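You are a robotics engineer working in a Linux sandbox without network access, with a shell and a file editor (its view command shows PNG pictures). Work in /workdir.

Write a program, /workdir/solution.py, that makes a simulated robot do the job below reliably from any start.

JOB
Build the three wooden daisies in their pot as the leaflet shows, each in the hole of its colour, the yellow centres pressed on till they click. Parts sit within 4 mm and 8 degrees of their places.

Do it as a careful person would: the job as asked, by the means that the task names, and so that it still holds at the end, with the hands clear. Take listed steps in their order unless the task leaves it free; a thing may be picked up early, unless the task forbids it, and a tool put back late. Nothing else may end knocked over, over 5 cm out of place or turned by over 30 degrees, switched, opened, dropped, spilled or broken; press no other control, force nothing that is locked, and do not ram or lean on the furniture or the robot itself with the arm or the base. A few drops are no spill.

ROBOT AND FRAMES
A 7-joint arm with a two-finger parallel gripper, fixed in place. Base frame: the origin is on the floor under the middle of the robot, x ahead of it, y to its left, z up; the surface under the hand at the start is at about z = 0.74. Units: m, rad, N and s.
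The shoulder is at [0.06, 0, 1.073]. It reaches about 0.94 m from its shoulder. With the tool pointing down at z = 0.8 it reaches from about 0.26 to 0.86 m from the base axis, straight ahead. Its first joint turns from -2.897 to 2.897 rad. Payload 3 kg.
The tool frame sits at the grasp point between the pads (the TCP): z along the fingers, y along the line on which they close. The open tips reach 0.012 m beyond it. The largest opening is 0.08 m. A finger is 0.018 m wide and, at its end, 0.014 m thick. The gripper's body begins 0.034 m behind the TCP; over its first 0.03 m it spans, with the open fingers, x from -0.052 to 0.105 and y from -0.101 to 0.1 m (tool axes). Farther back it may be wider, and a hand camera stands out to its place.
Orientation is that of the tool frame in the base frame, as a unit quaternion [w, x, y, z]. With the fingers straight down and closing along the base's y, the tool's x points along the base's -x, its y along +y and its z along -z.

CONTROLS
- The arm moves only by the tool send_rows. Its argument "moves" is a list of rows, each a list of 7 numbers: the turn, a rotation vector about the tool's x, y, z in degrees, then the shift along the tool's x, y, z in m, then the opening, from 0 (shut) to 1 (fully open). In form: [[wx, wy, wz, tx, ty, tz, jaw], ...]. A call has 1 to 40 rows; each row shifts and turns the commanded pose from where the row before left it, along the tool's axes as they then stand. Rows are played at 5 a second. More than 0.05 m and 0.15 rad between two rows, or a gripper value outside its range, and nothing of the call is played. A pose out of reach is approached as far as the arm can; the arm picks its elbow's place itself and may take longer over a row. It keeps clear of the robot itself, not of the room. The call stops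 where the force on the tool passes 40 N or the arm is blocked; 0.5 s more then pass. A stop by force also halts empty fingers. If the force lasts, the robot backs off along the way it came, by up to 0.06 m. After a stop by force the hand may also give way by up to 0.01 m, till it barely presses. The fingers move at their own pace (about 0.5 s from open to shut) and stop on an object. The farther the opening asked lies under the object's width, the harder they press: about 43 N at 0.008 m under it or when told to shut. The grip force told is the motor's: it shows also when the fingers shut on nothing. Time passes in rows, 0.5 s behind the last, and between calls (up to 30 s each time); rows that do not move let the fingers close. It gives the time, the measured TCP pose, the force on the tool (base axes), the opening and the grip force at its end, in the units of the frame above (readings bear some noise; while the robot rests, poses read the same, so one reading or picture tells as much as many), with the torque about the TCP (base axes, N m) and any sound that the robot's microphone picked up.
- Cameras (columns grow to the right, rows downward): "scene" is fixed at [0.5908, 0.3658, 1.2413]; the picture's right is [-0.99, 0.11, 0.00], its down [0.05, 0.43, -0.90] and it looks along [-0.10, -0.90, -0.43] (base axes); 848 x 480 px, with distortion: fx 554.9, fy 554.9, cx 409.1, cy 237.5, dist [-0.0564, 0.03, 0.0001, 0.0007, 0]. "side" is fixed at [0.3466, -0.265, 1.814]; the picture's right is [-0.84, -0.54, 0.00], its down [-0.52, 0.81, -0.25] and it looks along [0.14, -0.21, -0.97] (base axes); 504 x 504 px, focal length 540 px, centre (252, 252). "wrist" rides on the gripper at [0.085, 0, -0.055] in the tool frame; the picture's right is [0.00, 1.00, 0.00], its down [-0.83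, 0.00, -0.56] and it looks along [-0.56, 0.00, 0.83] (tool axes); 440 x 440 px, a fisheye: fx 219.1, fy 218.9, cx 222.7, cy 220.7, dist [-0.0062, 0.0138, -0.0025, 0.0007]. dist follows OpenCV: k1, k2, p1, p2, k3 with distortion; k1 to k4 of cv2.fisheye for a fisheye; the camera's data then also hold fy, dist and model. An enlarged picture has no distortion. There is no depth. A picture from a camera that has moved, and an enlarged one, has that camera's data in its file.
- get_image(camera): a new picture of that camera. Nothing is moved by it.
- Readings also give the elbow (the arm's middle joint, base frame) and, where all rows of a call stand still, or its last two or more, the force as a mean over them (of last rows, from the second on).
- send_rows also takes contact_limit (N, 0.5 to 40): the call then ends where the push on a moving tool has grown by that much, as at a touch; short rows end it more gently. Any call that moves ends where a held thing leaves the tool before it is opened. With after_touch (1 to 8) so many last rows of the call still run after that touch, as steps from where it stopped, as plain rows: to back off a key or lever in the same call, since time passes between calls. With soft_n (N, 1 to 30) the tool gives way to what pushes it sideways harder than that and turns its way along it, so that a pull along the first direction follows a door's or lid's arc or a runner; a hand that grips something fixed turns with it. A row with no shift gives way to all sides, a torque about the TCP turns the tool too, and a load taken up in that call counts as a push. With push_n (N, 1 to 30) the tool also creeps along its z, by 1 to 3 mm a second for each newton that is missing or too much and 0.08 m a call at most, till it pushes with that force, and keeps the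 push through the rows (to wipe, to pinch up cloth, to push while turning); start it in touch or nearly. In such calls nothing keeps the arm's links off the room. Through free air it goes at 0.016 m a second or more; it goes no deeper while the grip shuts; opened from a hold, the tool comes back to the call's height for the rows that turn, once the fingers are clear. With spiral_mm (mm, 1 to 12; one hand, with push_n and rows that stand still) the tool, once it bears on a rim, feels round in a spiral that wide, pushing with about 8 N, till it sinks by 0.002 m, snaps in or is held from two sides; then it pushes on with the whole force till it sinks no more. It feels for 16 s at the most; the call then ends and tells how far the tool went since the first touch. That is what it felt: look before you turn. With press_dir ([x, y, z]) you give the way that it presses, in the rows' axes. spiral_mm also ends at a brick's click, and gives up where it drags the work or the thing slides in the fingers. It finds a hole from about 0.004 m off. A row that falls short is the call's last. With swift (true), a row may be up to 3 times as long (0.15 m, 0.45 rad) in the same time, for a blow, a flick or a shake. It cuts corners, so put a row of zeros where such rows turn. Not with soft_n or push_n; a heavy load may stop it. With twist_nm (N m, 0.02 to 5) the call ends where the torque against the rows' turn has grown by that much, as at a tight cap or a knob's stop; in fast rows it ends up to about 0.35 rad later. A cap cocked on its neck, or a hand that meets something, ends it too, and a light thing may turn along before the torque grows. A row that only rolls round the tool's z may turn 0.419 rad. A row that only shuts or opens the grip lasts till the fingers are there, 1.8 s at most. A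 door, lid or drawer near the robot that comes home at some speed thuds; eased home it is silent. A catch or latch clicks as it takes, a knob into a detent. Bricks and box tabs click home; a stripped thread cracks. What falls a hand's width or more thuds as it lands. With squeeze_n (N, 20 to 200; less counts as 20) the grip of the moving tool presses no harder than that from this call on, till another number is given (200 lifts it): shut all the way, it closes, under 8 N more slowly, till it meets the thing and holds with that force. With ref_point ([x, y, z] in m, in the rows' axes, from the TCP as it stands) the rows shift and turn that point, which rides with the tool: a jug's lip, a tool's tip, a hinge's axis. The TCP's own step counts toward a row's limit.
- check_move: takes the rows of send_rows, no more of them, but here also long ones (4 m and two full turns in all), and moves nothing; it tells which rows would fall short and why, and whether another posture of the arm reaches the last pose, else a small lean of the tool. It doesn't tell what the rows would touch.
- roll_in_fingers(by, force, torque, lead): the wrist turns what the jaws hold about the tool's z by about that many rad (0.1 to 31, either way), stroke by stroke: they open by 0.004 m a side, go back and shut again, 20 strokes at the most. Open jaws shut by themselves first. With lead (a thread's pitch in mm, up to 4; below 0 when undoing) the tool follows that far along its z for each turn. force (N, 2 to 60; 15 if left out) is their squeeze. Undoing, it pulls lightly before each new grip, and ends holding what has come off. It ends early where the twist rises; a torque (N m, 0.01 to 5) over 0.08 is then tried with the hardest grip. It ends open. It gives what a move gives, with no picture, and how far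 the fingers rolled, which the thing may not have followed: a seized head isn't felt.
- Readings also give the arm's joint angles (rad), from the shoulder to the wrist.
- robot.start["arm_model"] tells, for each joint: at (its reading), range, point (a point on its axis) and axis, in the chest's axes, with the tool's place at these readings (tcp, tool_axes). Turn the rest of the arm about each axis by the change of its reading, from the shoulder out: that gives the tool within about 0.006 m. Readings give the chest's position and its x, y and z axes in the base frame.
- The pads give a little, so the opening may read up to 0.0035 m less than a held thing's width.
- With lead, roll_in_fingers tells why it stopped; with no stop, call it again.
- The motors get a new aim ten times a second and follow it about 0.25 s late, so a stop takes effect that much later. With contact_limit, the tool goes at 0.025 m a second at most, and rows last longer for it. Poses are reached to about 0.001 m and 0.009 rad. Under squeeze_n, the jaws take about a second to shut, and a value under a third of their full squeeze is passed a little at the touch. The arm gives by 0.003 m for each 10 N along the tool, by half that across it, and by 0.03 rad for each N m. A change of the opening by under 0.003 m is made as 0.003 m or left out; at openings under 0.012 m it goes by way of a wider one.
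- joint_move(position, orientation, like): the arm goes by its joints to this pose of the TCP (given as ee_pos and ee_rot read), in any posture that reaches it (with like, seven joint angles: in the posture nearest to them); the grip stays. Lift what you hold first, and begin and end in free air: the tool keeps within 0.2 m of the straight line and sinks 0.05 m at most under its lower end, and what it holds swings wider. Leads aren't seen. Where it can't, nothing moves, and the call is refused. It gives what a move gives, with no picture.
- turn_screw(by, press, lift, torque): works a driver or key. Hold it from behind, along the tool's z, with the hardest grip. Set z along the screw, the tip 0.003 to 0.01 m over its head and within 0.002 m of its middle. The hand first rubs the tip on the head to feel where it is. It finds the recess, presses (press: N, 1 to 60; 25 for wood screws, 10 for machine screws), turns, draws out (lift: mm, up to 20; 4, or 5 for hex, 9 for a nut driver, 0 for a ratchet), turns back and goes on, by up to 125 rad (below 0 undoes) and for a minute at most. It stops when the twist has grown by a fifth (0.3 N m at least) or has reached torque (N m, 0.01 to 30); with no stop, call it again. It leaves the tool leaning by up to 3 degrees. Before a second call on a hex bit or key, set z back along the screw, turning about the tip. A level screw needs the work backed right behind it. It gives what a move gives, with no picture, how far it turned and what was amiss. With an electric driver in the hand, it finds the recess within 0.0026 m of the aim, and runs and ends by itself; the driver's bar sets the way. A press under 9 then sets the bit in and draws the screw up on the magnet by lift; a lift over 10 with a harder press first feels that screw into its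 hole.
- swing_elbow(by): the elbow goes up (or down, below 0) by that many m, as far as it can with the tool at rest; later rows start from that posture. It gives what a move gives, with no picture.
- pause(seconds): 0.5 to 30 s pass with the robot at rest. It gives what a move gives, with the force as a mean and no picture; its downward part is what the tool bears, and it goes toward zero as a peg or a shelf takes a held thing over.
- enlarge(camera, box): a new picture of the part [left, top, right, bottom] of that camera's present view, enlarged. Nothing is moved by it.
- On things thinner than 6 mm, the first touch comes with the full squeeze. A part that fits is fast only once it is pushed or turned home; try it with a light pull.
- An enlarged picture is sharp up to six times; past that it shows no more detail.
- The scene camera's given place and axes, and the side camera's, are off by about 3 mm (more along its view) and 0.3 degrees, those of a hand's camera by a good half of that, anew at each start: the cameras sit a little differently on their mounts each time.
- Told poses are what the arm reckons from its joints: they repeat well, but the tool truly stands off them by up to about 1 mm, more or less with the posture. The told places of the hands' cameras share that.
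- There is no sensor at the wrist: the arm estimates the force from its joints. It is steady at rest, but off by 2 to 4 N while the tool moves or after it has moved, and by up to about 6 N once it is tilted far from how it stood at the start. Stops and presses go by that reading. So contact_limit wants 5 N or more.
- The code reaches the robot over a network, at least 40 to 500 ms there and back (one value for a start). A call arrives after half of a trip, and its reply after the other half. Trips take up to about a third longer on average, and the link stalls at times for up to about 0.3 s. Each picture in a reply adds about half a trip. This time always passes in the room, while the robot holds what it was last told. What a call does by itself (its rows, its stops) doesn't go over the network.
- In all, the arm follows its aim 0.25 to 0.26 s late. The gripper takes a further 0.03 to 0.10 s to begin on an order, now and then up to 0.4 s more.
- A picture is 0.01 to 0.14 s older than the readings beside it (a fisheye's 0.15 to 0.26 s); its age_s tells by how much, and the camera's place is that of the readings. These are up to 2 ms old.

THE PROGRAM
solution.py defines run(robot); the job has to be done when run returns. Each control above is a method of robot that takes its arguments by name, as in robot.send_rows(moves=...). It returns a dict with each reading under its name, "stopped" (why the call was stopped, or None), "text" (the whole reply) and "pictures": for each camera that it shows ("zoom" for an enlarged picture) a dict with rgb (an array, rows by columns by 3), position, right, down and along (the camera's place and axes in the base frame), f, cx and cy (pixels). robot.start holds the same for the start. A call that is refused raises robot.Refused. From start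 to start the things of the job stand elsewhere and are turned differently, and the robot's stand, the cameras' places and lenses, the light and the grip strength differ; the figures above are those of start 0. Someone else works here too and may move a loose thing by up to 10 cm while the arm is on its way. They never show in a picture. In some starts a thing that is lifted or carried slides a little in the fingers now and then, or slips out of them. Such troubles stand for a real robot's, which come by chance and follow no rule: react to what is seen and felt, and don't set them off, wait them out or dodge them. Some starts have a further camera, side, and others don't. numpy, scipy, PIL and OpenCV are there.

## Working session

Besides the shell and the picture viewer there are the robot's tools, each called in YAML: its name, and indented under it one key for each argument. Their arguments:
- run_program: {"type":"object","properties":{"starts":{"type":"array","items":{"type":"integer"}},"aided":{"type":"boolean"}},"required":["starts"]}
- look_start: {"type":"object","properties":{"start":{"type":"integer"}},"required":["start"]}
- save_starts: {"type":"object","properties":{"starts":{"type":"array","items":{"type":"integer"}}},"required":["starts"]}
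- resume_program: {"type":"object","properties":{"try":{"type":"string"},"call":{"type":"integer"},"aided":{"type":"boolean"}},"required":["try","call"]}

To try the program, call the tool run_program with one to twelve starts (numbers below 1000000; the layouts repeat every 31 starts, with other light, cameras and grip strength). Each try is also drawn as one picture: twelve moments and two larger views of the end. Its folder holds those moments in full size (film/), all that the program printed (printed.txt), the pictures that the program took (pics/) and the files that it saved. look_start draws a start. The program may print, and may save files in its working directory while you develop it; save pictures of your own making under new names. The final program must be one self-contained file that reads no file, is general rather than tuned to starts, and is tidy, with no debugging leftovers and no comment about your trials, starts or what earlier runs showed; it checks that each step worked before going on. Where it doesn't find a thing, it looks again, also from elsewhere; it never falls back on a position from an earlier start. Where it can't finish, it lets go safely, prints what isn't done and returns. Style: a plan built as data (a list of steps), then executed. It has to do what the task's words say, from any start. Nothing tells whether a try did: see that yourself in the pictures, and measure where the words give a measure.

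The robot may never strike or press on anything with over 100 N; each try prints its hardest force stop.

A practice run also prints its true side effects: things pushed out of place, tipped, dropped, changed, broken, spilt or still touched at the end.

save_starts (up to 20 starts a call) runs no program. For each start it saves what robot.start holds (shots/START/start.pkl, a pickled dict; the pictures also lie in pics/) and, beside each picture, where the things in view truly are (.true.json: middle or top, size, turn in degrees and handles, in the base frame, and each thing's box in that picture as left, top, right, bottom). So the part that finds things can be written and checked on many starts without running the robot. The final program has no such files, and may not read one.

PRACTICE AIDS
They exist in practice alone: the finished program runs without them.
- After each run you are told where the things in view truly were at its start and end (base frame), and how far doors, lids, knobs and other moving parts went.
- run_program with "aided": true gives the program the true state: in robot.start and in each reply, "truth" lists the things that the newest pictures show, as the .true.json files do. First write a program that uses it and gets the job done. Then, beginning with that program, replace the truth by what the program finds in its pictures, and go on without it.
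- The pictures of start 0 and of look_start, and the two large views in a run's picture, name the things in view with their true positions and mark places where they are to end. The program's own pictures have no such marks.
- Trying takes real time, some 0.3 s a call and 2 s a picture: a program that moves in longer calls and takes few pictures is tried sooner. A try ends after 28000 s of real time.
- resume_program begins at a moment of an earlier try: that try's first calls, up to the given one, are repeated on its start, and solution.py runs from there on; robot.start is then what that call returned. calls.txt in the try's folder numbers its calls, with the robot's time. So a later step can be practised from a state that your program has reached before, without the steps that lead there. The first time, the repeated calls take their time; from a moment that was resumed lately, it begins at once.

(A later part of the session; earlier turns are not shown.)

```bash
cd /workdir && cat dev/p6_job.py | head -450
```

```text
# ---------------------------------------------------------------- building

DETOUR_COST = 6.0
STEEPEST_PLACING = 100 * DEG
RELEASE_PLAY = 4 * MM
RELEASES = [(0.8 * MM, 53 * DEG), (4 * MM, 53 * DEG), (32 * MM, 90 * DEG)]   # gap, lean of the tool
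CENTRE_FREE_DEPTH = 7 * MM
NUDGES = sorted((1.2 * MM * np.array([i + j % 2 / 2, 0.87 * j]) for i in range(-5, 6) for j in range(-2, 3)),
                key=lambda nudge: np.hypot(nudge[0] / 1.6, nudge[1]))[:25]
PRESS_FORCES = (19, 25, 31)
GIVE = 0.56 * MM        # of the arm, for each newton that it presses down with
SWERVE = 0.25           # of the tool away from the robot, as a share of that
PLUMB_WITHIN = 2.4 * MM
LONGEST_PUSH = 35 * DEG
RUN_UP = 6 * MM


@dataclass(eq=False)
class Choice:
    """A part and a grasp; on a detour the part is first set down, to be taken anew."""
    cost: float
    part: Part
    grasp: Grasp
    detour: bool


def hover_height(part, tool):
    """How far over a pose the fingertips are clear of a part."""
    return max(apply(part.pose, part.kind.corners)[:, 2].max() - tool[2, 3] + 26 * MM, 30 * MM)


def travel_on_stem(kind, hold, scene, daisy):
    """Heights of a part's foot over its seat: where it meets its mate, where it enters
    the close fit, and where the fingers let go of it."""
    if kind.is_stem:
        return HOLE_DEPTH, HOLE_DEPTH, 0.0
    stem = scene.stack(daisy)[0]
    seat = apply(inverse(stem.pose), scene.seat(kind, daisy)[:3, 3])[2]
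    top = stem.kind.height - seat
    if kind.name == 'leaf sleeve':
        return top, stem.kind.neck - seat, top - inverse(hold)[2, 3] - 28 * MM
    return top, top, top - CENTRE_FREE_DEPTH if kind.name == 'yellow centre' else 0.0


class Builder(Lookout):
    """Picks parts up and builds them in."""

    setbacks = 0    # mishaps since the load was picked up
    unseen = False  # whether the load did not show in the fingers when it was last looked for
    touched = ()    # grasp poses on the way to which the fingers met something

    # choosing

    def placings(self, kind, grip, hold, daisy, scene):
        """The turns on its seat in which a part that is held so can be built in, with their costs."""
        room, seat = Room(scene.solids()), scene.seat(kind, daisy)
        meet, _, release = travel_on_stem(kind, hold, scene, daisy)
        found = []
        for spin in kind.spins() if hold[2, 2] < -np.cos(STEEPEST_PLACING) and not grip.endwise else ():
            tool = seat @ upright(max(release, 2 * MM) * UP, spin) @ inverse(hold)
            cost = awkwardness(self.hand.chain, room, tool, grip.width + 2 * RELEASE_PLAY,
                               max(meet - release + 20 * MM, 45 * MM))
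            found += [] if cost is None else [(cost, spin)]
        return sorted(found)

    def free_spots(self, kind, near, scene):
        """The places along the front of the board with the most room round them."""
        room = Room(scene.screens())
        spots = [apply(scene.board, (x, y, 0)) for x in np.arange(-0.34, 0.35, 0.04)
                 for y in (-0.125, -0.085)]
        free = [room.gaps((spot + 10 * MM * UP)[None], 0.0, 0.1).min() for spot in spots]
        order = np.argsort([0.05 * np.linalg.norm(spot - near) - gap for spot, gap in zip(spots, free)])
        return [spots[i] for i in order[:5] if free[i] > min(kind.radius, 35 * MM) + 25 * MM]

    def best_setting_down(self, kind, grip, hold, near, scene):
        """The cost of setting a held part on a free spot, its pose as it is let go and its pose
        at rest; or None.  A part that cannot be stood up is laid so that the hand can lean over its top."""
        chain, room, things = self.hand.chain, Room(scene.solids()), Room(scene.screens())
        spots, across = self.free_spots(kind, near, scene), level(0) if grip.endwise else hold[1, :3]

        def laid(spot, heading, angle, gap):
            axes = turn(heading * UP) @ turn(across * angle * DEG)
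            height = gap - (kind.corners @ axes[2]).min()
            return pose(spot - axes @ kind.middle * [1, 1, 0] + height * UP, axes)

        def taking_anew(T):
            place, top = apply(T, kind.middle) + 8 * MM * UP, bearing(T[:3, 2])
            costs = [awkwardness(chain, room, pose(place, axes), 0.04, 0.03)
                     for axes in (tool_axes(top, -45 * DEG), tool_axes(top + np.pi, 30 * DEG))]
            return 5 + 2 * T[:3, 2] @ unit(place - chain.shoulder) + min(cost or 8 for cost in costs)

        for (gap, steepest), (lean, tips), spot in itertools.product(RELEASES, kind.rests.items(), spots):
            found = []
            for side, tip, heading in itertools.product({lean, -lean}, {*tips, *np.negative(tips)},
                                                        np.arange(0, 360, 30) * DEG):
                T = laid(spot, heading, side + tip, gap)
                tool = T @ inverse(hold)
                if tool[2, 2] < -np.cos(steepest) and things.gaps(apply(T, kind.skin), 12 * MM).min() > 0:
                    cost = awkwardness(chain, room, tool, grip.width + 2 * RELEASE_PLAY, 0.04)
                    if cost is not None:
                        at_rest = laid(spot, heading, side, 0.0)
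                        found.append((cost + (tip / 25) ** 2 + (lean and taking_anew(at_rest)), T, at_rest))
            if found:
                return min(found, key=lambda entry: entry[0])
        return None

    def approach_cost(self, part, scene):
        """A function that tells what it costs to come down to a grasp, or None if that can't be done."""
        others, itself = Room(scene.solids([part])), Room([(p, part.pose) for p in part.kind.bulk])

        def cost(grasp):
            tool = part.pose @ inverse(grasp.hold)
            if itself.gaps(apply(tool, PALM_SKIN), 2 * MM).min() <= 0:
                return None
            cost = awkwardness(self.hand.chain, others, tool, grasp.opening, hover_height(part, tool))
            touches = sum(np.linalg.norm(T[:3, 3] - tool[:3, 3]) < 8 * MM
                          and abs(T[:3, 1] @ tool[:3, 1]) > np.cos(15 * DEG) for T in self.touched)
            return cost and cost + 3 * touches
        return functools.cache(cost)

    def can_take(self, part, scene, options):
        return any(cost is not None for cost in map(self.approach_cost(part, scene), options))

    def choices(self, part, daisy, detour_cost=DETOUR_COST):
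        """The ways to get a part to a daisy, or without a daisy to a free spot; the best first."""
        kind, scene, found, ends = part.kind, self.scene, [], {}
        rest, approach = scene.without(part), self.approach_cost(part, scene)
        options = [(grasp.cost + (detour_cost if detour else ((grasp.tilt / DEG + 4) / 35) ** 2),
                    grasp, detour) for grasp in grasps(part, scene) for detour in {True, daisy is None}]
        for cost, grasp, detour in sorted(options, key=lambda option: option[0]):
            worthwhile = found[3].cost - 0.5 if len(found) > 3 else np.inf
            if cost > worthwhile or approach(grasp) is None or cost + approach(grasp) > worthwhile:
                continue
            skew = wrap(bearing(grasp.hold[1, :2]), np.pi) if kind.order == 2 else 0
            key = detour, grasp.grip, *np.round([grasp.tilt, skew, 200 * grasp.hold[2, 3]], 1)
            if key not in ends and detour:
                ends[key] = self.best_setting_down(kind, grasp.grip, grasp.hold, part.middle(), rest)
            elif key not in ends:
                ends[key] = min(self.placings(kind, grasp.grip, grasp.hold, daisy, rest), default=None)
            if ends[key] is not None:
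                found.append(Choice(cost + approach(grasp) + ends[key][0], part, grasp, detour))
                found.sort(key=lambda choice: choice.cost)
        return found

    # picking up and setting down

    def come_over(self, choices):
        """Bring the open fingers over the first choice that has a clear way, and give that."""
        hand = self.hand
        hand.lift_elbow()
        for choice in choices[:8]:
            tool = choice.part.pose @ inverse(choice.grasp.hold)
            hand.grip(choice.grasp.opening)
            legs = self.way_to(shifted(tool, hover_height(choice.part, tool) * UP))
            if legs:
                hand.go(legs)
                return choice
        return None

    def forget(self, part):
        self.scene.parts.remove(part)
        self.last_seen = part.middle()

    def look_again(self, part):
        """Measure a loose part from close by; it may have been moved since it was seen."""
        scene, kind = self.scene, part.kind
        view = self.hand.close_up(part.middle(), kind.radius + 8 * MM)
        screens = scene.screens([part])
        if kind.is_stem and lean_of(part.pose) < 10 * DEG:
            T, score = fit(kind, part.pose, [view], (1, 1, 0.5, 0.6, 0.6, 0), 3 * MM, screens,
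                           pivot=np.zeros(3))
        else:
            T, score = refit(kind, part.pose, [view], scene, screens)
        if score < 0.3 or np.linalg.norm(apply(T, kind.middle) - part.middle()) > 6 * MM:
            self.forget(part)
            raise Mishap(f'the {kind.name} is not where it was')
        part.pose = T

    def check_place(self, part):
        """Make sure that a part and its neighbours lie as they did when the grasp was chosen."""
        scene, before = self.scene, part.pose
        self.look_again(part)
        known = list(scene.parts)
        self.search([None], part.middle(), 0.1)
        if scene.parts != known:
            raise Mishap(f'things have moved near the {part.kind.name}')
        if (before[:3, 2] @ part.pose[:3, 2] < np.cos(6 * DEG)
                or abs(apply(before, part.kind.middle)[2] - part.middle()[2]) > 3 * MM):
            raise Mishap(f'the {part.kind.name} lies otherwise than it seemed')

    def pick(self, choice):
        hand, part, kind, grasp = self.hand, choice.part, choice.part.kind, choice.grasp
        self.check_place(part)
        tool = part.pose @ inverse(grasp.hold)
        stopped = hand.feel(shifted(tool, 4 * MM * UP), stride=5 * MM)
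        if not stopped:
            hand.settle(shifted(tool, 4 * MM * UP), PAD_Z * UP, 0.5 * MM)
            stopped = hand.feel(tool)
        self.forget(part)
        if stopped and hand.tool[2, 3] > tool[2, 3] + 2.5 * MM:
            self.touched += (tool,)
            raise Mishap(f'the fingers touched something over the {kind.name}')
        hand.grip(0.0)
        hold = inverse(hand.tool) @ part.pose
        self.load, self.grip, self.setbacks, self.unseen = kind, grasp.grip, 0, False
        self.hold = shifted(hold, -apply(hold, grasp.grip.middle) * [0, 1, 0])
        if not self.holding():
            raise Mishap(f'the fingers did not close on the {kind.name}')
        stopped = hand.shift(32 * MM * UP, stride=6 * MM)
        if stopped:
            raise Mishap(f'lifting the {kind.name}: {stopped}')
        self.measure_hold()

    def holding(self):
        return max(self.grip.width - 4.5 * MM, 3 * MM) < self.hand.opening < self.grip.width + 3 * MM

    def measure_hold(self):
        """Find the held part in the fingers; tells whether it has slid or turned much."""
        hand, kind, before = self.hand, self.load, self.hold
        if not self.holding():
            raise Mishap(f'the {kind.name} has left the fingers')
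        view = hand.close_up(apply(hand.tool @ before, kind.middle), 0.9 * kind.radius + 12 * MM)
        pads, down = pose(PAD_Z * UP), -hand.tool[2, :3] * [1, 0, 1]
        pivot = apply(inverse(before), PAD_Z * UP)
        blind = kind.is_stem and view.hidden(apply(view.tool, before[None, :3, 3]), ())[0]

        def search(slides, tips, spins, leeway):
            if blind:   # with its foot hidden, a stem's tilt cannot be seen
                tips, leeway = (0,), (1.5, 1, 0.5, 1, 0.1, 1)
            holds = [shifted(before, slide * MM * down) for slide in slides]
            guesses = [pads @ pose(axes=turn([0, tip * DEG, 0])) @ inverse(pads) @ T
                       for T in holds for tip in tips]
            guesses += [T @ upright((0, 0, 0), spin * DEG) for T in holds for spin in spins]
            return best_fit(kind, guesses, [view], leeway, 2.5 * MM, held=True, pivot=pivot)

        hold, score = search(
            (0, 3, 6.5), (0, -9, 9) if kind.order else (0, -3, 3) if kind.is_stem else (0,),
            [spin for spin in (-30, -20, -10, 10, 20, 30)
             if len(self.grip.spins) > 1 and abs(spin) < 180 / kind.order],
            (1.2, 1.2, 1.2, 1, 3, 3) if kind.order else (0.7, 1, 1.5, 1, 0.5, 1))
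        if score < 0.5:
            wider = search(range(-4, 50 if kind.is_stem else 18, 4), range(-35, 36, 7), (),
                           (1.2, 1.2, 2.5, 1, 4, 2))
            hold, score = wider if wider[1] > score + 0.1 else (hold, score)
        self.unseen = score < 0.22
        if self.unseen:
            raise Mishap(f'the {kind.name} does not show in the fingers')
        self.hold = hold
        return (np.linalg.norm(apply(hold, pivot) - apply(before, pivot)) > 5 * MM
                or np.linalg.norm(turn_between(before, hold)) > 6 * DEG)

    def let_go(self, around=()):
        """Open the fingers and draw them up, clear of the load and of the parts around."""
        hand, part, self.load = self.hand, Part(self.load, self.hand.tool @ self.hold), None
        self.last_seen = part.middle()
        hand.grip(min(self.grip.width + 2 * RELEASE_PLAY, FULL_OPENING))
        hand.shift(max(hover_height(other, hand.tool) for other in (part, *around)) * UP, stride=8 * MM)

    def unload(self):
        """Let go of a load as it hangs, as low as it goes, and over a free spot if there is a way."""
        hand, room = self.hand, Room(self.scene.solids())
        for spot in self.free_spots(self.load, hand.tool[:3, 3], self.scene):
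            legs = self.way_to(pose(spot + 0.2 * UP, tool_axes(bearing(spot - hand.chain.shoulder))))
            if legs:
                hand.go(legs)
                break
        down = itertools.takewhile(
            lambda T: awkwardness(hand.chain, room, T, hand.opening + 2 * RELEASE_PLAY, 0.0) is not None,
            straight(hand.aim, -0.4 * UP, 5 * MM))
        hand.follow(list(down), contact_limit=TOUCH)
        self.let_go()

    def set_down(self):
        """Put the held part on a free spot of the board."""
        hand, scene, kind = self.hand, self.scene, self.load
        best = self.best_setting_down(kind, self.grip, self.hold, hand.tool[:3, 3], scene)
        if best is None or self.unseen:
            self.unload()
            return
        _, let_go, at_rest = best
        tool = let_go @ inverse(self.hold)
        self.travel(shifted(tool, 20 * MM * UP))
        hand.feel(tool)
        self.let_go()
        scene.parts.append(Part(kind, at_rest))
        self.look_again(scene.parts[-1])

    def move_aside(self, part):
        """Carry a part to a free spot, if it can be taken; tells whether it could."""
        choice = self.come_over(self.choices(part, None))
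        if choice is not None:
            self.pick(choice)
            self.set_down()
        return choice is not None

    def shoves(self, part):
        """Level strokes on which the shut fingertips push a part into the open; the best first."""
        scene, chain, found = self.scene, self.hand.chain, []
        room, others = Room(scene.solids()), Room(scene.solids([part]))
        things, middle = Room(scene.screens([part])), part.middle()
        skin, options = apply(part.pose, part.kind.skin), grasps(part, scene)
        least = np.minimum(things.gaps(skin, 0.0), 0) - 1.5 * MM

        def openness(slide):
            place = np.array([*(middle + slide)[:2], scene.board[2, 3] + 50 * MM])
            moved = Part(part.kind, shifted(part.pose, slide))
            return (0.5 * things.gaps(place[None], 0.0, 0.1).min() - 0.1 * ~scene.on_board(place, 20 * MM)
                    + min(np.linalg.norm(place - apply(scene.board, BEHIND_POT)), 0.18)
                    + 0.04 * self.can_take(moved, scene.without(part), options[::len(options) // 25 + 1]))

        now = openness(0.0)

        for way in map(level, np.arange(0, 360, 20) * DEG):
            slides = list(itertools.takewhile(lambda slide: (things.gaps(skin + slide, 0.0) > least).all(),
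                                              np.outer(np.arange(0.01, 0.085, 0.01), way)))
            gains = [openness(slide) - now for slide in slides]
            ahead, aside = (skin - middle) @ way, (skin - middle) @ np.cross(UP, way)
            back = middle + (ahead[np.abs(aside) < 18 * MM].min() - RUN_UP) * way
            for heading, tilt, roll in itertools.product(range(0, 360, 30), range(-60, 61, 15), (0, -18, 18)):
                axes = tool_axes(bearing(way) + heading * DEG, tilt * DEG) @ turn([roll * DEG, 0, 0])
                if max(gains, default=0) < 2 * MM or abs(axes[:, 2] @ way) > 0.35:
                    continue
                tips = back - (np.abs(way @ axes[:, :2]) @ SHUT_TIPS) * way
                tips[2] = scene.floor(middle) + 3 * MM + np.abs(axes[2, :2]) @ SHUT_TIPS
                T = pose(tips - TIP_Z * axes[:, 2], axes)
                cost = awkwardness(chain, room, T, 0.0, 0.035)
                reached = [] if cost is None else list(itertools.takewhile(
                    lambda k: awkwardness(chain, others, shifted(T, slides[k] + RUN_UP * way), 0.0, 0.0)
                    is not None, range(len(slides))))
                k = max(reached, key=gains.__getitem__, default=None)
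                if k is not None and gains[k] > 2 * MM:
                    found.append((cost + (abs(tilt) + abs(roll)) / 60 - 300 * gains[k],
                                  [T] + straight(T, slides[k] + RUN_UP * way, 5 * MM)))
        return [stroke for _, stroke in sorted(found, key=lambda entry: entry[0])]

    def stroke(self, strokes):
        """Push along the first of these lists of poses that the shut fingertips can get to, if any."""
        hand = self.hand
        hand.shut()
        for poses in strokes[:8]:
            legs = self.way_to(shifted(poses[0], 30 * MM * UP))
            if legs:
                hand.go(legs)
                if not hand.feel(poses[0]):
                    hand.settle(poses[0], TIP_Z * UP, 0.5 * MM)
                    hand.follow(poses[1:], contact_limit=TOUCH)
                    last = np.argmin([np.linalg.norm((T - hand.tool)[:3, 3]) for T in poses])
                    hand.follow(poses[last::-1])
                hand.shift(30 * MM * UP, stride=6 * MM)
                return True
        return False

    def free(self, parts):
        """Make room round one of these parts, none of which can be grasped: take a neighbour away,
        or push the part into the open."""
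        scene = self.scene
        for part, other in itertools.product(parts, scene.loose()):
            if (other not in parts and not other.kind.is_stem
                    and np.linalg.norm(other.middle() - part.middle()) < 0.1
                    and self.can_take(part, scene.without(other), grasps(part, scene))
                    and self.move_aside(other)):
                return
        for part in parts:
            self.look_at(part.middle(), 0.2)
            self.look_again(part)
            if self.stroke(self.shoves(part)):
                self.forget(part)
                return
        for part in parts:
            self.forget(part)
        raise Mishap(f'no {parts[0].kind.name} can be reached')

    def fetch(self, kind, daisy):
        """Take a part of a kind in a grasp that will also do at its daisy."""
        detour_cost = DETOUR_COST
        for _ in range(6):
            self.find_missing()
            parts = self.scene.loose(kind)
            if not parts:
                raise Mishap(f'no {kind.name} can be found')
            choices = [choice for part in parts for choice in self.choices(part, daisy, detour_cost)]
            choice = self.come_over(sorted(choices, key=lambda choice: choice.cost))
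            if choice is None:
                self.free(parts)
                continue
            self.pick(choice)
            if not choice.detour:
                return
            self.set_down()
            detour_cost += DETOUR_COST
        raise Mishap(f'no grasp of the {kind.name} will do')

    # building in

    def mate(self, kind, daisy):
        """A point of the hole or the stem that the held part goes to."""
        height = travel_on_stem(kind, self.hold, self.scene, daisy)[0] - 12 * MM * (not kind.is_stem)
        return apply(self.scene.seat(kind, daisy), height * UP)

    def load_solids(self, tool):
        return [(piece, tool @ self.hold) for piece in self.load.bulk]

    def view_past_load(self, point):
        view = self.hand.close_up(point, 0.032)
        view.hand += self.load_solids(view.tool)
        return view

    def measure_pot(self, views):
        scene = self.scene
        screens = [(piece, T) for piece, T in scene.screens() if piece not in POT.bulk]
        pot, score = fit(POT, scene.pot, views, (2, 2, 0.3, 0, 0, 0.3), 3 * MM, screens)
        if score < 0.3:
            raise Mishap('the hole does not show')
        scene.pot = pot

    def measure_daisy(self, daisy, views):
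        """Find how a stem leans in its hole: by its top bloom, or by itself if it has none."""
        scene = self.scene
        stem, *rest = scene.stack(daisy)
        top = next((part for part in rest[::-1] if part.kind.name.endswith('bloom')), stem)
        plumb, pivot = upright(stem.pose[:3, 3], spin_of(stem.pose)), top.kind.height * UP
        leans = [(0, 0, 0), *circle(1.4 * DEG, 0, 4)]
        guesses = [top.pose] + [plumb @ pose(axes=turn(lean)) @ inverse(stem.pose) @ top.pose
                                for lean in leans]
        leeway = (1.2, 1.2, 0, 0.3, 0.3, 0) if top is stem else (1.5, 1.5, 0.3, 1, 1, 3)
        T, score = best_fit(top.kind, guesses, views, leeway, 2 * MM, scene.screens([top, stem]),
                            pivot=pivot)
        if score < 0.25:
            raise Mishap(f'the {top.kind.name} does not show')
        scene.lean(daisy, apply(T, pivot))

    def come_to_mate(self, kind, daisy, over):
        """Go to a pose over the held part's seat, and measure that from beside and from there."""
        hand, room, mate = self.hand, Room(self.scene.solids()), self.mate(kind, daisy)
        asides, views = [], []
        for reach, side in itertools.product((0.05, 0.03, 0.075), (90, -90, 135, -135, 45, -45)):
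            T = shifted(over, 15 * MM * UP + reach * level(heading_and_lean(over)[0] + side * DEG))
            cost = awkwardness(hand.chain, room, T, hand.opening, 0.0)
            screens = hand_solids(T, hand.opening) + self.load_solids(T)
            if cost is not None and not hidden((T @ hand.mount)[:3, 3], mate[None], screens, -4 * MM)[0]:
                asides.append((cost + 40 * abs(reach - 0.05) + abs(np.cos(side * DEG)), T))
        for _, T in sorted(asides, key=lambda entry: entry[0])[:5]:
            legs = self.way_to(T)
            if legs:
                hand.go(legs)
                views.append(self.view_past_load(mate))
                break
        self.travel(over)
```

```bash
cd /workdir && tail -n +451 dev/p6_job.py
```

```text
        if self.measure_hold():
            raise Mishap(f'the {kind.name} has slid in the fingers')
        views.append(self.view_past_load(mate))
        if kind.is_stem:
            self.measure_pot(views)
        else:
            self.measure_daisy(daisy, views)

    def thread(self, daisy):
        """Put the held stem into its hole, or the held part on its stem."""
        hand, scene, kind = self.hand, self.scene, self.load
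        spins = [spin for _, spin in self.placings(kind, self.grip, self.hold, daisy, scene)]
        meet, enter, release = travel_on_stem(kind, self.hold, scene, daisy)

        def tool_at(height, nudge=(0, 0)):
            tool = scene.seat(kind, daisy) @ upright(height * UP, spin) @ inverse(self.hold)
            return shifted(tool, turn(heading_and_lean(tool)[0] * UP) @ [*nudge, 0])

        def height_of_foot():
            if not self.holding():
                raise Mishap(f'the {kind.name} has left the fingers')
            return (inverse(scene.seat(kind, daisy)) @ hand.tool @ self.hold)[2, 3]

        for spin in np.roll(spins, -self.setbacks) if self.setbacks < 3 + 2 * kind.is_stem else ():
            if self.way_to(tool_at(meet + 16 * MM)):
                break
        else:
            self.set_down()
            raise Mishap(f'the {kind.name} has to be taken another way')
        self.come_to_mate(kind, daisy, tool_at(meet + 16 * MM))
        for mouth in sorted({meet, enter}, reverse=True):
            probe = mouth - min(8 * MM, mouth - release - 1.5 * MM)
            for nudge in NUDGES:
                if not hand.feel(tool_at(mouth + 3.5 * MM, nudge)):
                    hand.settle(tool_at(mouth + 3.5 * MM, nudge), self.hold[:3, 3], 0.3 * MM)
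                    hand.feel(tool_at(probe, nudge), stride=2.3 * MM)
                print(f'  nudge {nudge / MM} reached {(height_of_foot() - mouth) / MM:.1f}')
                if height_of_foot() < probe + 2 * MM:
                    break
                hand.shift((mouth + 6 * MM - height_of_foot()) * UP, stride=4 * MM)
                if mouth == meet:
                    self.measure_hold()
            else:
                raise Mishap(f'the {kind.name} did not go in')
        if not kind.is_stem:
            scene.lean(daisy, scene.stack(daisy)[0].pose[:3, 3] + UP)
        hand.feel(tool_at(release - 1.5 * MM, nudge), stride=3 * MM)
        print(f'  reached {height_of_foot() / MM:.1f} of {release / MM:.1f}')
        self.let_go(scene.stack(daisy))

    def find_on_seat(self, kind, daisy, views, rises=(0.0,)):
        """Whether the views show a part on its seat, which then counts as built in.

        One that shows so much higher is stuck on the stem, and counts as loose.
        """
        scene = self.scene
        seat = scene.seat(kind, daisy)
        if kind.is_stem:
            T, score = fit(kind, seat, views, (0.5, 0.5, 1, 0.7, 0.7, 0), 3 * MM, scene.screens(),
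                           pivot=HOLE_DEPTH * UP)
        else:
            spins = np.arange(0, 360 / kind.order, 12) * DEG if kind.order else [0]
            guesses = [seat @ upright(rise * UP, spin) for rise in rises for spin in spins]
            T, score = best_fit(kind, guesses, views, (1, 1, 2, 1, 1, 6), 4 * MM, scene.screens())
        if score < 0.33:
            return False
        spin, sits = spin_of(T) - spin_of(seat), T[2, 3] < seat[2, 3] + 4 * MM
        scene.parts.append(Part(kind, seat @ upright((0, 0, 0), spin), daisy) if sits else Part(kind, T))
        return sits

    def fell_on_seat(self, kind, daisy):
        """Whether a part that went missing over its seat has ended up on it."""
        seat = self.scene.seat(kind, daisy)
        if np.linalg.norm((self.last_seen - seat[:3, 3])[:2]) > 0.02:
            return False
        meet = travel_on_stem(kind, np.eye(4), self.scene, daisy)[0]
        middle = apply(seat, kind.middle + meet / 2 * UP * (not kind.is_stem))
        views = [self.hand.close_up(middle, kind.radius + meet / 3 + 8 * MM)
                 for side in (-0.7, 0.7) if self.look_at(middle, 0.2, side)]
        return self.find_on_seat(kind, daisy, views, np.arange(0, meet - 2 * MM, 5 * MM))

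    def take_stock(self, kind, daisy):
        """See what became of a part that was lost over the pot, and of the leaves that it may have hit.

        Tells whether it has ended up on its seat.
        """
        sleeves = [part for part in self.scene.parts if part.daisy and part.kind.name == 'leaf sleeve']
        for sleeve in sleeves:
            self.measure_spin(sleeve)
        seated = self.fell_on_seat(kind, daisy)
        self.find_missing()
        for sleeve in sleeves:
            self.align(sleeve.kind.name, sleeve.daisy)
        return seated

    def bring_forward(self):
        """Carry a load from the back of the board to beside the pot, not over the gap behind that."""
        hand, board = self.hand, self.scene.board
        x, y, z = apply(inverse(board), hand.aim[:3, 3])
        beside = pose(apply(board, (np.sign(x) * 0.14, -0.04, z)), hand.aim[:3, :3])
        legs = self.way_to(beside) if y > 0.03 else None
        if legs:
            hand.go(legs)

    def mount(self, name, daisy):
        kind, scene = KINDS[name], self.scene
        if self.load is None:
            lost_over_pot = (name in scene.missing() and self.last_seen is not None
                             and np.linalg.norm((self.last_seen - scene.pot[:3, 3])[:2]) < 0.12)
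            if lost_over_pot and self.take_stock(kind, daisy):
                return
            self.fetch(kind, daisy)
            self.bring_forward()
        self.thread(daisy)
        middle = apply(scene.seat(kind, daisy), kind.middle)
        if not self.find_on_seat(kind, daisy, [self.hand.close_up(middle, kind.radius + 8 * MM)]):
            raise Mishap(f'the {name} does not show on its seat')

    def leaf_pushes(self, sleeve, angle):
        """Arcs on which the shut fingertips push a sleeve round by an angle; the best first."""
        chain, way, found = self.hand.chain, np.sign(angle), []
        room, others = Room(self.scene.solids()), Room(self.scene.solids([sleeve]))
        fingers = Room([(piece, np.eye(4)) for side in (1, -1) for piece in FINGERS[side]])
        for leaf, heading, tilt in itertools.product((0, 180), range(0, 360, 15), range(-60, 61, 15)):
            axes = tool_axes(heading * DEG, tilt * DEG)
            tips = np.array([26 * MM, -way * (10 * MM + np.abs(axes[1, :2]) @ SHUT_TIPS), 11 * MM])
            arc = [upright(sleeve.pose[:3, 3], spin_of(sleeve.pose) + (leaf + way * k) * DEG)
                   @ pose(tips - TIP_Z * axes[:, 2], axes) for k in range(40 + int(abs(angle) / DEG))]
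            cost = awkwardness(chain, room, arc[0], 0.0, 0.03)
            if cost is not None:
                touch = next((k for k, T in enumerate(arc[:40]) if fingers.gaps(
                    apply(inverse(T) @ sleeve.pose, sleeve.kind.corners), 0.0).min() < 0), 40)
                arc = arc[:touch + int(abs(angle) / DEG) + 1]
                if touch < 40 and awkwardness(chain, others, arc[-1], 0.0, 0.0) is not None:
                    found.append((cost + abs(tilt) / 60 + touch / 20, arc[:1] + arc[::-3][::-1] + arc[-1:]))
        return [arc for _, arc in sorted(found, key=lambda entry: entry[0])]

    def twist(self, bloom, angle):
        """Turn a bloom on its stem in the fingers, if they can get to it; tells whether they could."""
        hand, approach = self.hand, self.approach_cost(bloom, self.scene)
        choices = [Choice(grasp.cost + approach(grasp) + abs(grasp.tilt), bloom, grasp, False)
                   for grasp in grasps(bloom, self.scene) if approach(grasp) is not None]
        choice = self.come_over(sorted(choices, key=lambda choice: choice.cost))
        if choice is None:
            return False
        self.measure_daisy(bloom.daisy, [hand.close_up(bloom.middle(), bloom.kind.radius + 8 * MM)])

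        def tool_at(lift, spin):
            return bloom.pose @ upright(lift * MM * UP, spin) @ inverse(choice.grasp.hold)

        if not hand.feel(tool_at(3, 0.0)):
            hand.settle(tool_at(3, 0.0), PAD_Z * UP, 0.5 * MM)
            hand.feel(tool_at(0, 0.0))
            hand.grip(0.0)
            for lift, spin in ((3, 0.0), (3, angle), (0.5, angle)):   # clear of the part under it
                hand.feel(tool_at(lift, spin))
            hand.grip(choice.grasp.opening)
        hand.shift(hover_height(bloom, hand.tool) * UP, stride=8 * MM)
        return True

    def measure_spin(self, part):
        kind = part.kind
        views = [self.hand.close_up(part.middle(), kind.radius + 8 * MM)
                 for side in (-0.5, 0.5) if self.look_at(part.middle(), 0.2, side)]
        guesses = [part.pose @ upright((0, 0, 0), spin * DEG) for spin in range(0, 360 // kind.order, 9)]
        T, score = best_fit(kind, guesses, views, (1.5, 1.5, 1, 1, 1, 6), 3 * MM, self.scene.screens([part]))
        if score > 0.3:
            part.pose = part.pose @ upright((0, 0, 0), spin_of(T) - spin_of(part.pose))

    def align(self, name, daisy):
        """Turn leaves or petals until they lie as the leaflet shows, as far as the fingers get there."""
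        part = next(part for part in self.scene.stack(daisy) if part.kind.name == name)
        pushed, play = 0.0, 2 * DEG
        for _ in range(8):
            miss = self.scene.spin_miss(part)
            if not miss:
                return
            left = abs(miss) if miss * pushed > 0 and abs(pushed) < LONGEST_PUSH else 0.0
            play = play + min(0.8 * left, 8 * DEG) if miss * pushed >= 0 else 2 * DEG
            pushed = np.clip(miss, -LONGEST_PUSH, LONGEST_PUSH)
            if not (self.twist(part, miss) if name.endswith('bloom')
                    else self.stroke(self.leaf_pushes(part, pushed + np.sign(miss) * play))):
                return
            self.measure_spin(part)

    def pose_over(self, daisy, depth, opening, liking):
        """The best pose of the tool with its fingertips so deep under the top of a plumb daisy."""
        scene, found = self.scene, []
        stem, *_, centre = scene.stack(daisy)
        room = Room(scene.solids([centre]))
        tips = np.array([*stem.pose[:2, 3], centre.pose[2, 3] + centre.kind.height - depth])
        for tilt, heading in itertools.product((0, -8, 8), np.arange(0, 360, 15) * DEG):
            axes = tool_axes(heading, tilt * DEG)
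            T = pose(tips - TIP_Z * axes[:, 2], axes)
            cost = awkwardness(self.hand.chain, room, T, opening, 0.035)
            found += [] if cost is None else [(cost + abs(tilt) / 20 - liking(T), T)]
        if not found:
            raise Mishap(f'the top of the {daisy} daisy cannot be reached')
        return min(found, key=lambda entry: entry[0])[1]

    def press(self, name, daisy):
        """Press a centre home with the shut fingertips, briskly, and harder each time."""
        hand, scene = self.hand, self.scene
        centres = sum(part.kind.name == name for part in scene.parts if part.daisy)
        tool = self.pose_over(daisy, 1 * MM, 0.0,
                              lambda T: -0.2 * np.linalg.norm(turn_between(hand.tool, T)))
        ready, inward = shifted(tool, 6 * MM * UP), -unit((tool[:3, 3] - hand.chain.shoulder) * [1, 1, 0])
        hand.shut()
        self.travel(shifted(tool, 20 * MM * UP))
        for force in PRESS_FORCES:
            hand.feel(ready)
            hand.settle(ready, TIP_Z * UP, 0.5 * MM)
            start, depth = hand.aim, force * GIVE + 4 * MM
            hand.follow([shifted(start, -3 * MM * UP)] + straight(
                shifted(start, -3 * MM * UP), depth * (SWERVE * inward - UP), 5 * MM), contact_limit=force)
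            hand.follow(straight(hand.aim, start[:3, 3] + 4 * MM * UP - hand.aim[:3, 3], 6 * MM))
            if hand.clicks >= centres:
                hand.clicks = centres
                hand.shift(15 * MM * UP)
                return
        raise Mishap('the centre did not click')

    def off_plumb(self, daisy):
        stem, *_, centre = self.scene.stack(daisy)
        return (centre.middle() - stem.pose[:3, 3]) * [1, 1, 0]

    def straighten(self, daisy):
        """Stand a daisy up that leans in its hole, by closing the fingers round its centre."""
        hand, off = self.hand, self.off_plumb(daisy)
        width = KINDS['yellow centre'].grips[0].width
        tool = self.pose_over(daisy, 11 * MM, width + 18 * MM, lambda T: 6 * abs(T[:3, 1] @ unit(off)))
        hand.grip(width + 18 * MM)
        self.travel(shifted(tool, 25 * MM * UP))
        if not hand.feel(tool):
            hand.settle(tool, PAD_Z * UP, 0.5 * MM)
            for opening in (width + 8 * MM, width + 4 * MM, width, width + 10 * MM):
                hand.grip(opening)
        hand.shift(25 * MM * UP, stride=6 * MM)
        self.scene.lean(daisy, self.scene.stack(daisy)[0].pose[:3, 3] + UP)

    def inspect(self):
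        """Look at the daisies from two sides, and straighten those that lean."""
        hand, scene = self.hand, self.scene
        for within in PLUMB_WITHIN * np.array([1.0, 1.2, 1.4]):
            views = {daisy: [] for daisy in DAISIES}
            for side in (-0.5, 0.5):
                if self.look_at(scene.pot[:3, 3] + 0.1 * UP, 0.17, side):
                    for daisy in DAISIES:
                        views[daisy].append(hand.close_up(scene.stack(daisy)[-2].middle(), 0.035))
            for daisy in DAISIES:
                self.measure_daisy(daisy, views[daisy])
                print(f'  off plumb {daisy} {self.off_plumb(daisy) / MM}')
            leaning = [daisy for daisy in DAISIES if np.linalg.norm(self.off_plumb(daisy)) > within]
            if not leaning:
                return
            for daisy in leaning:
                self.straighten(daisy)
        raise Mishap('a daisy still leans')

    def make_room(self):
        """Move the parts that could not be taken once the daisies stand."""
        scene = self.scene
        later = replace(scene, parts=[part for part in scene.parts if not part.kind.is_stem])
        for step in PLAN:
            if step.action == 'mount' and not step.part.startswith(('small', 'yellow')):
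                kind = KINDS[step.part]
                later.parts.append(Part(kind, later.seat(kind, step.daisy), step.daisy))
        if self.load is not None:
            self.set_down()
        self.find_missing()
        for part in [part for part in scene.loose() if not part.kind.is_stem]:
            if not self.can_take(part, later, grasps(part, later)):
                self.move_aside(part)

    def put_away(self):
        if self.load is not None and self.setbacks:
            self.unload()
        elif self.load is not None:
            self.set_down()

    def withdraw(self):
        if self.scene.pot is not None and not self.look_at(self.scene.pot[:3, 3], 0.38):
            raise Mishap('there is no clear way up')

    def recover(self):
        """Back off after a mishap, and forget a load that is gone."""
        hand = self.hand
        self.setbacks += 1
        if self.load is not None and not self.holding():
            self.last_seen, self.load = hand.tool[:3, 3], None
            hand.grip(min(hand.opening + 12 * MM, FULL_OPENING))
        if hand.tool[2, 3] < TABLE_Z + 0.25:
            hand.shift(30 * MM * UP, stride=8 * MM)


# ---------------------------------------------------------------- the job

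@dataclass(frozen=True)
class Step:
    action: str
    part: str = None
    daisy: str = None

    def __str__(self):
        words = self.action.replace('_', ' ')
        return f'{words} the {self.part} of the {self.daisy} daisy' if self.part else words


TRIES = 10
DAISIES = ('blue', 'pink', 'white')
LEAVES = [('leaf sleeve', daisy) for daisy in DAISIES]
BLOOMS = [*((f'large {daisy} bloom', daisy) for daisy in DAISIES),
          ('small white bloom', 'pink'), ('small pink bloom', 'white')]
PLAN = [
    Step('survey'),
    Step('make_room'),
    *(Step('mount', f'{daisy} stem', daisy) for daisy in DAISIES),
    *(Step(action, part, daisy) for part, daisy in LEAVES + BLOOMS for action in ('mount', 'align')),
    *(Step(action, 'yellow centre', daisy) for daisy in DAISIES for action in ('mount', 'press')),
    *(Step('align', part, daisy) for part, daisy in LEAVES),
    Step('inspect'),
    Step('withdraw'),
]
GIVING_UP = [Step('put_away'), Step('withdraw')]


def carry_out(builder, step):
    """Try a step until it works; tells whether it did."""
    arguments = (step.part, step.daisy) if step.part else ()
    for _ in range(TRIES):
        try:
            getattr(builder, step.action)(*arguments)
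            return True
        except (Mishap, builder.hand.robot.Refused) as mishap:
            print(f'{step}: {mishap}')
            builder.recover()
    return False


def run(robot):
    builder = Builder(robot)
    for done, step in enumerate(PLAN):
        if not carry_out(builder, step):
            builder.setbacks = 0
            for last_step in GIVING_UP:
                carry_out(builder, last_step)
            print('Not done:', '; '.join(map(str, PLAN[done:])))
            return
    askew = [str(Step('align', part.kind.name, part.daisy)) for part in builder.scene.parts
             if part.daisy and part.kind.order and builder.scene.spin_miss(part)]
    print('Not done: ' + '; '.join(askew) if askew else 'The three daisies are built.')
```

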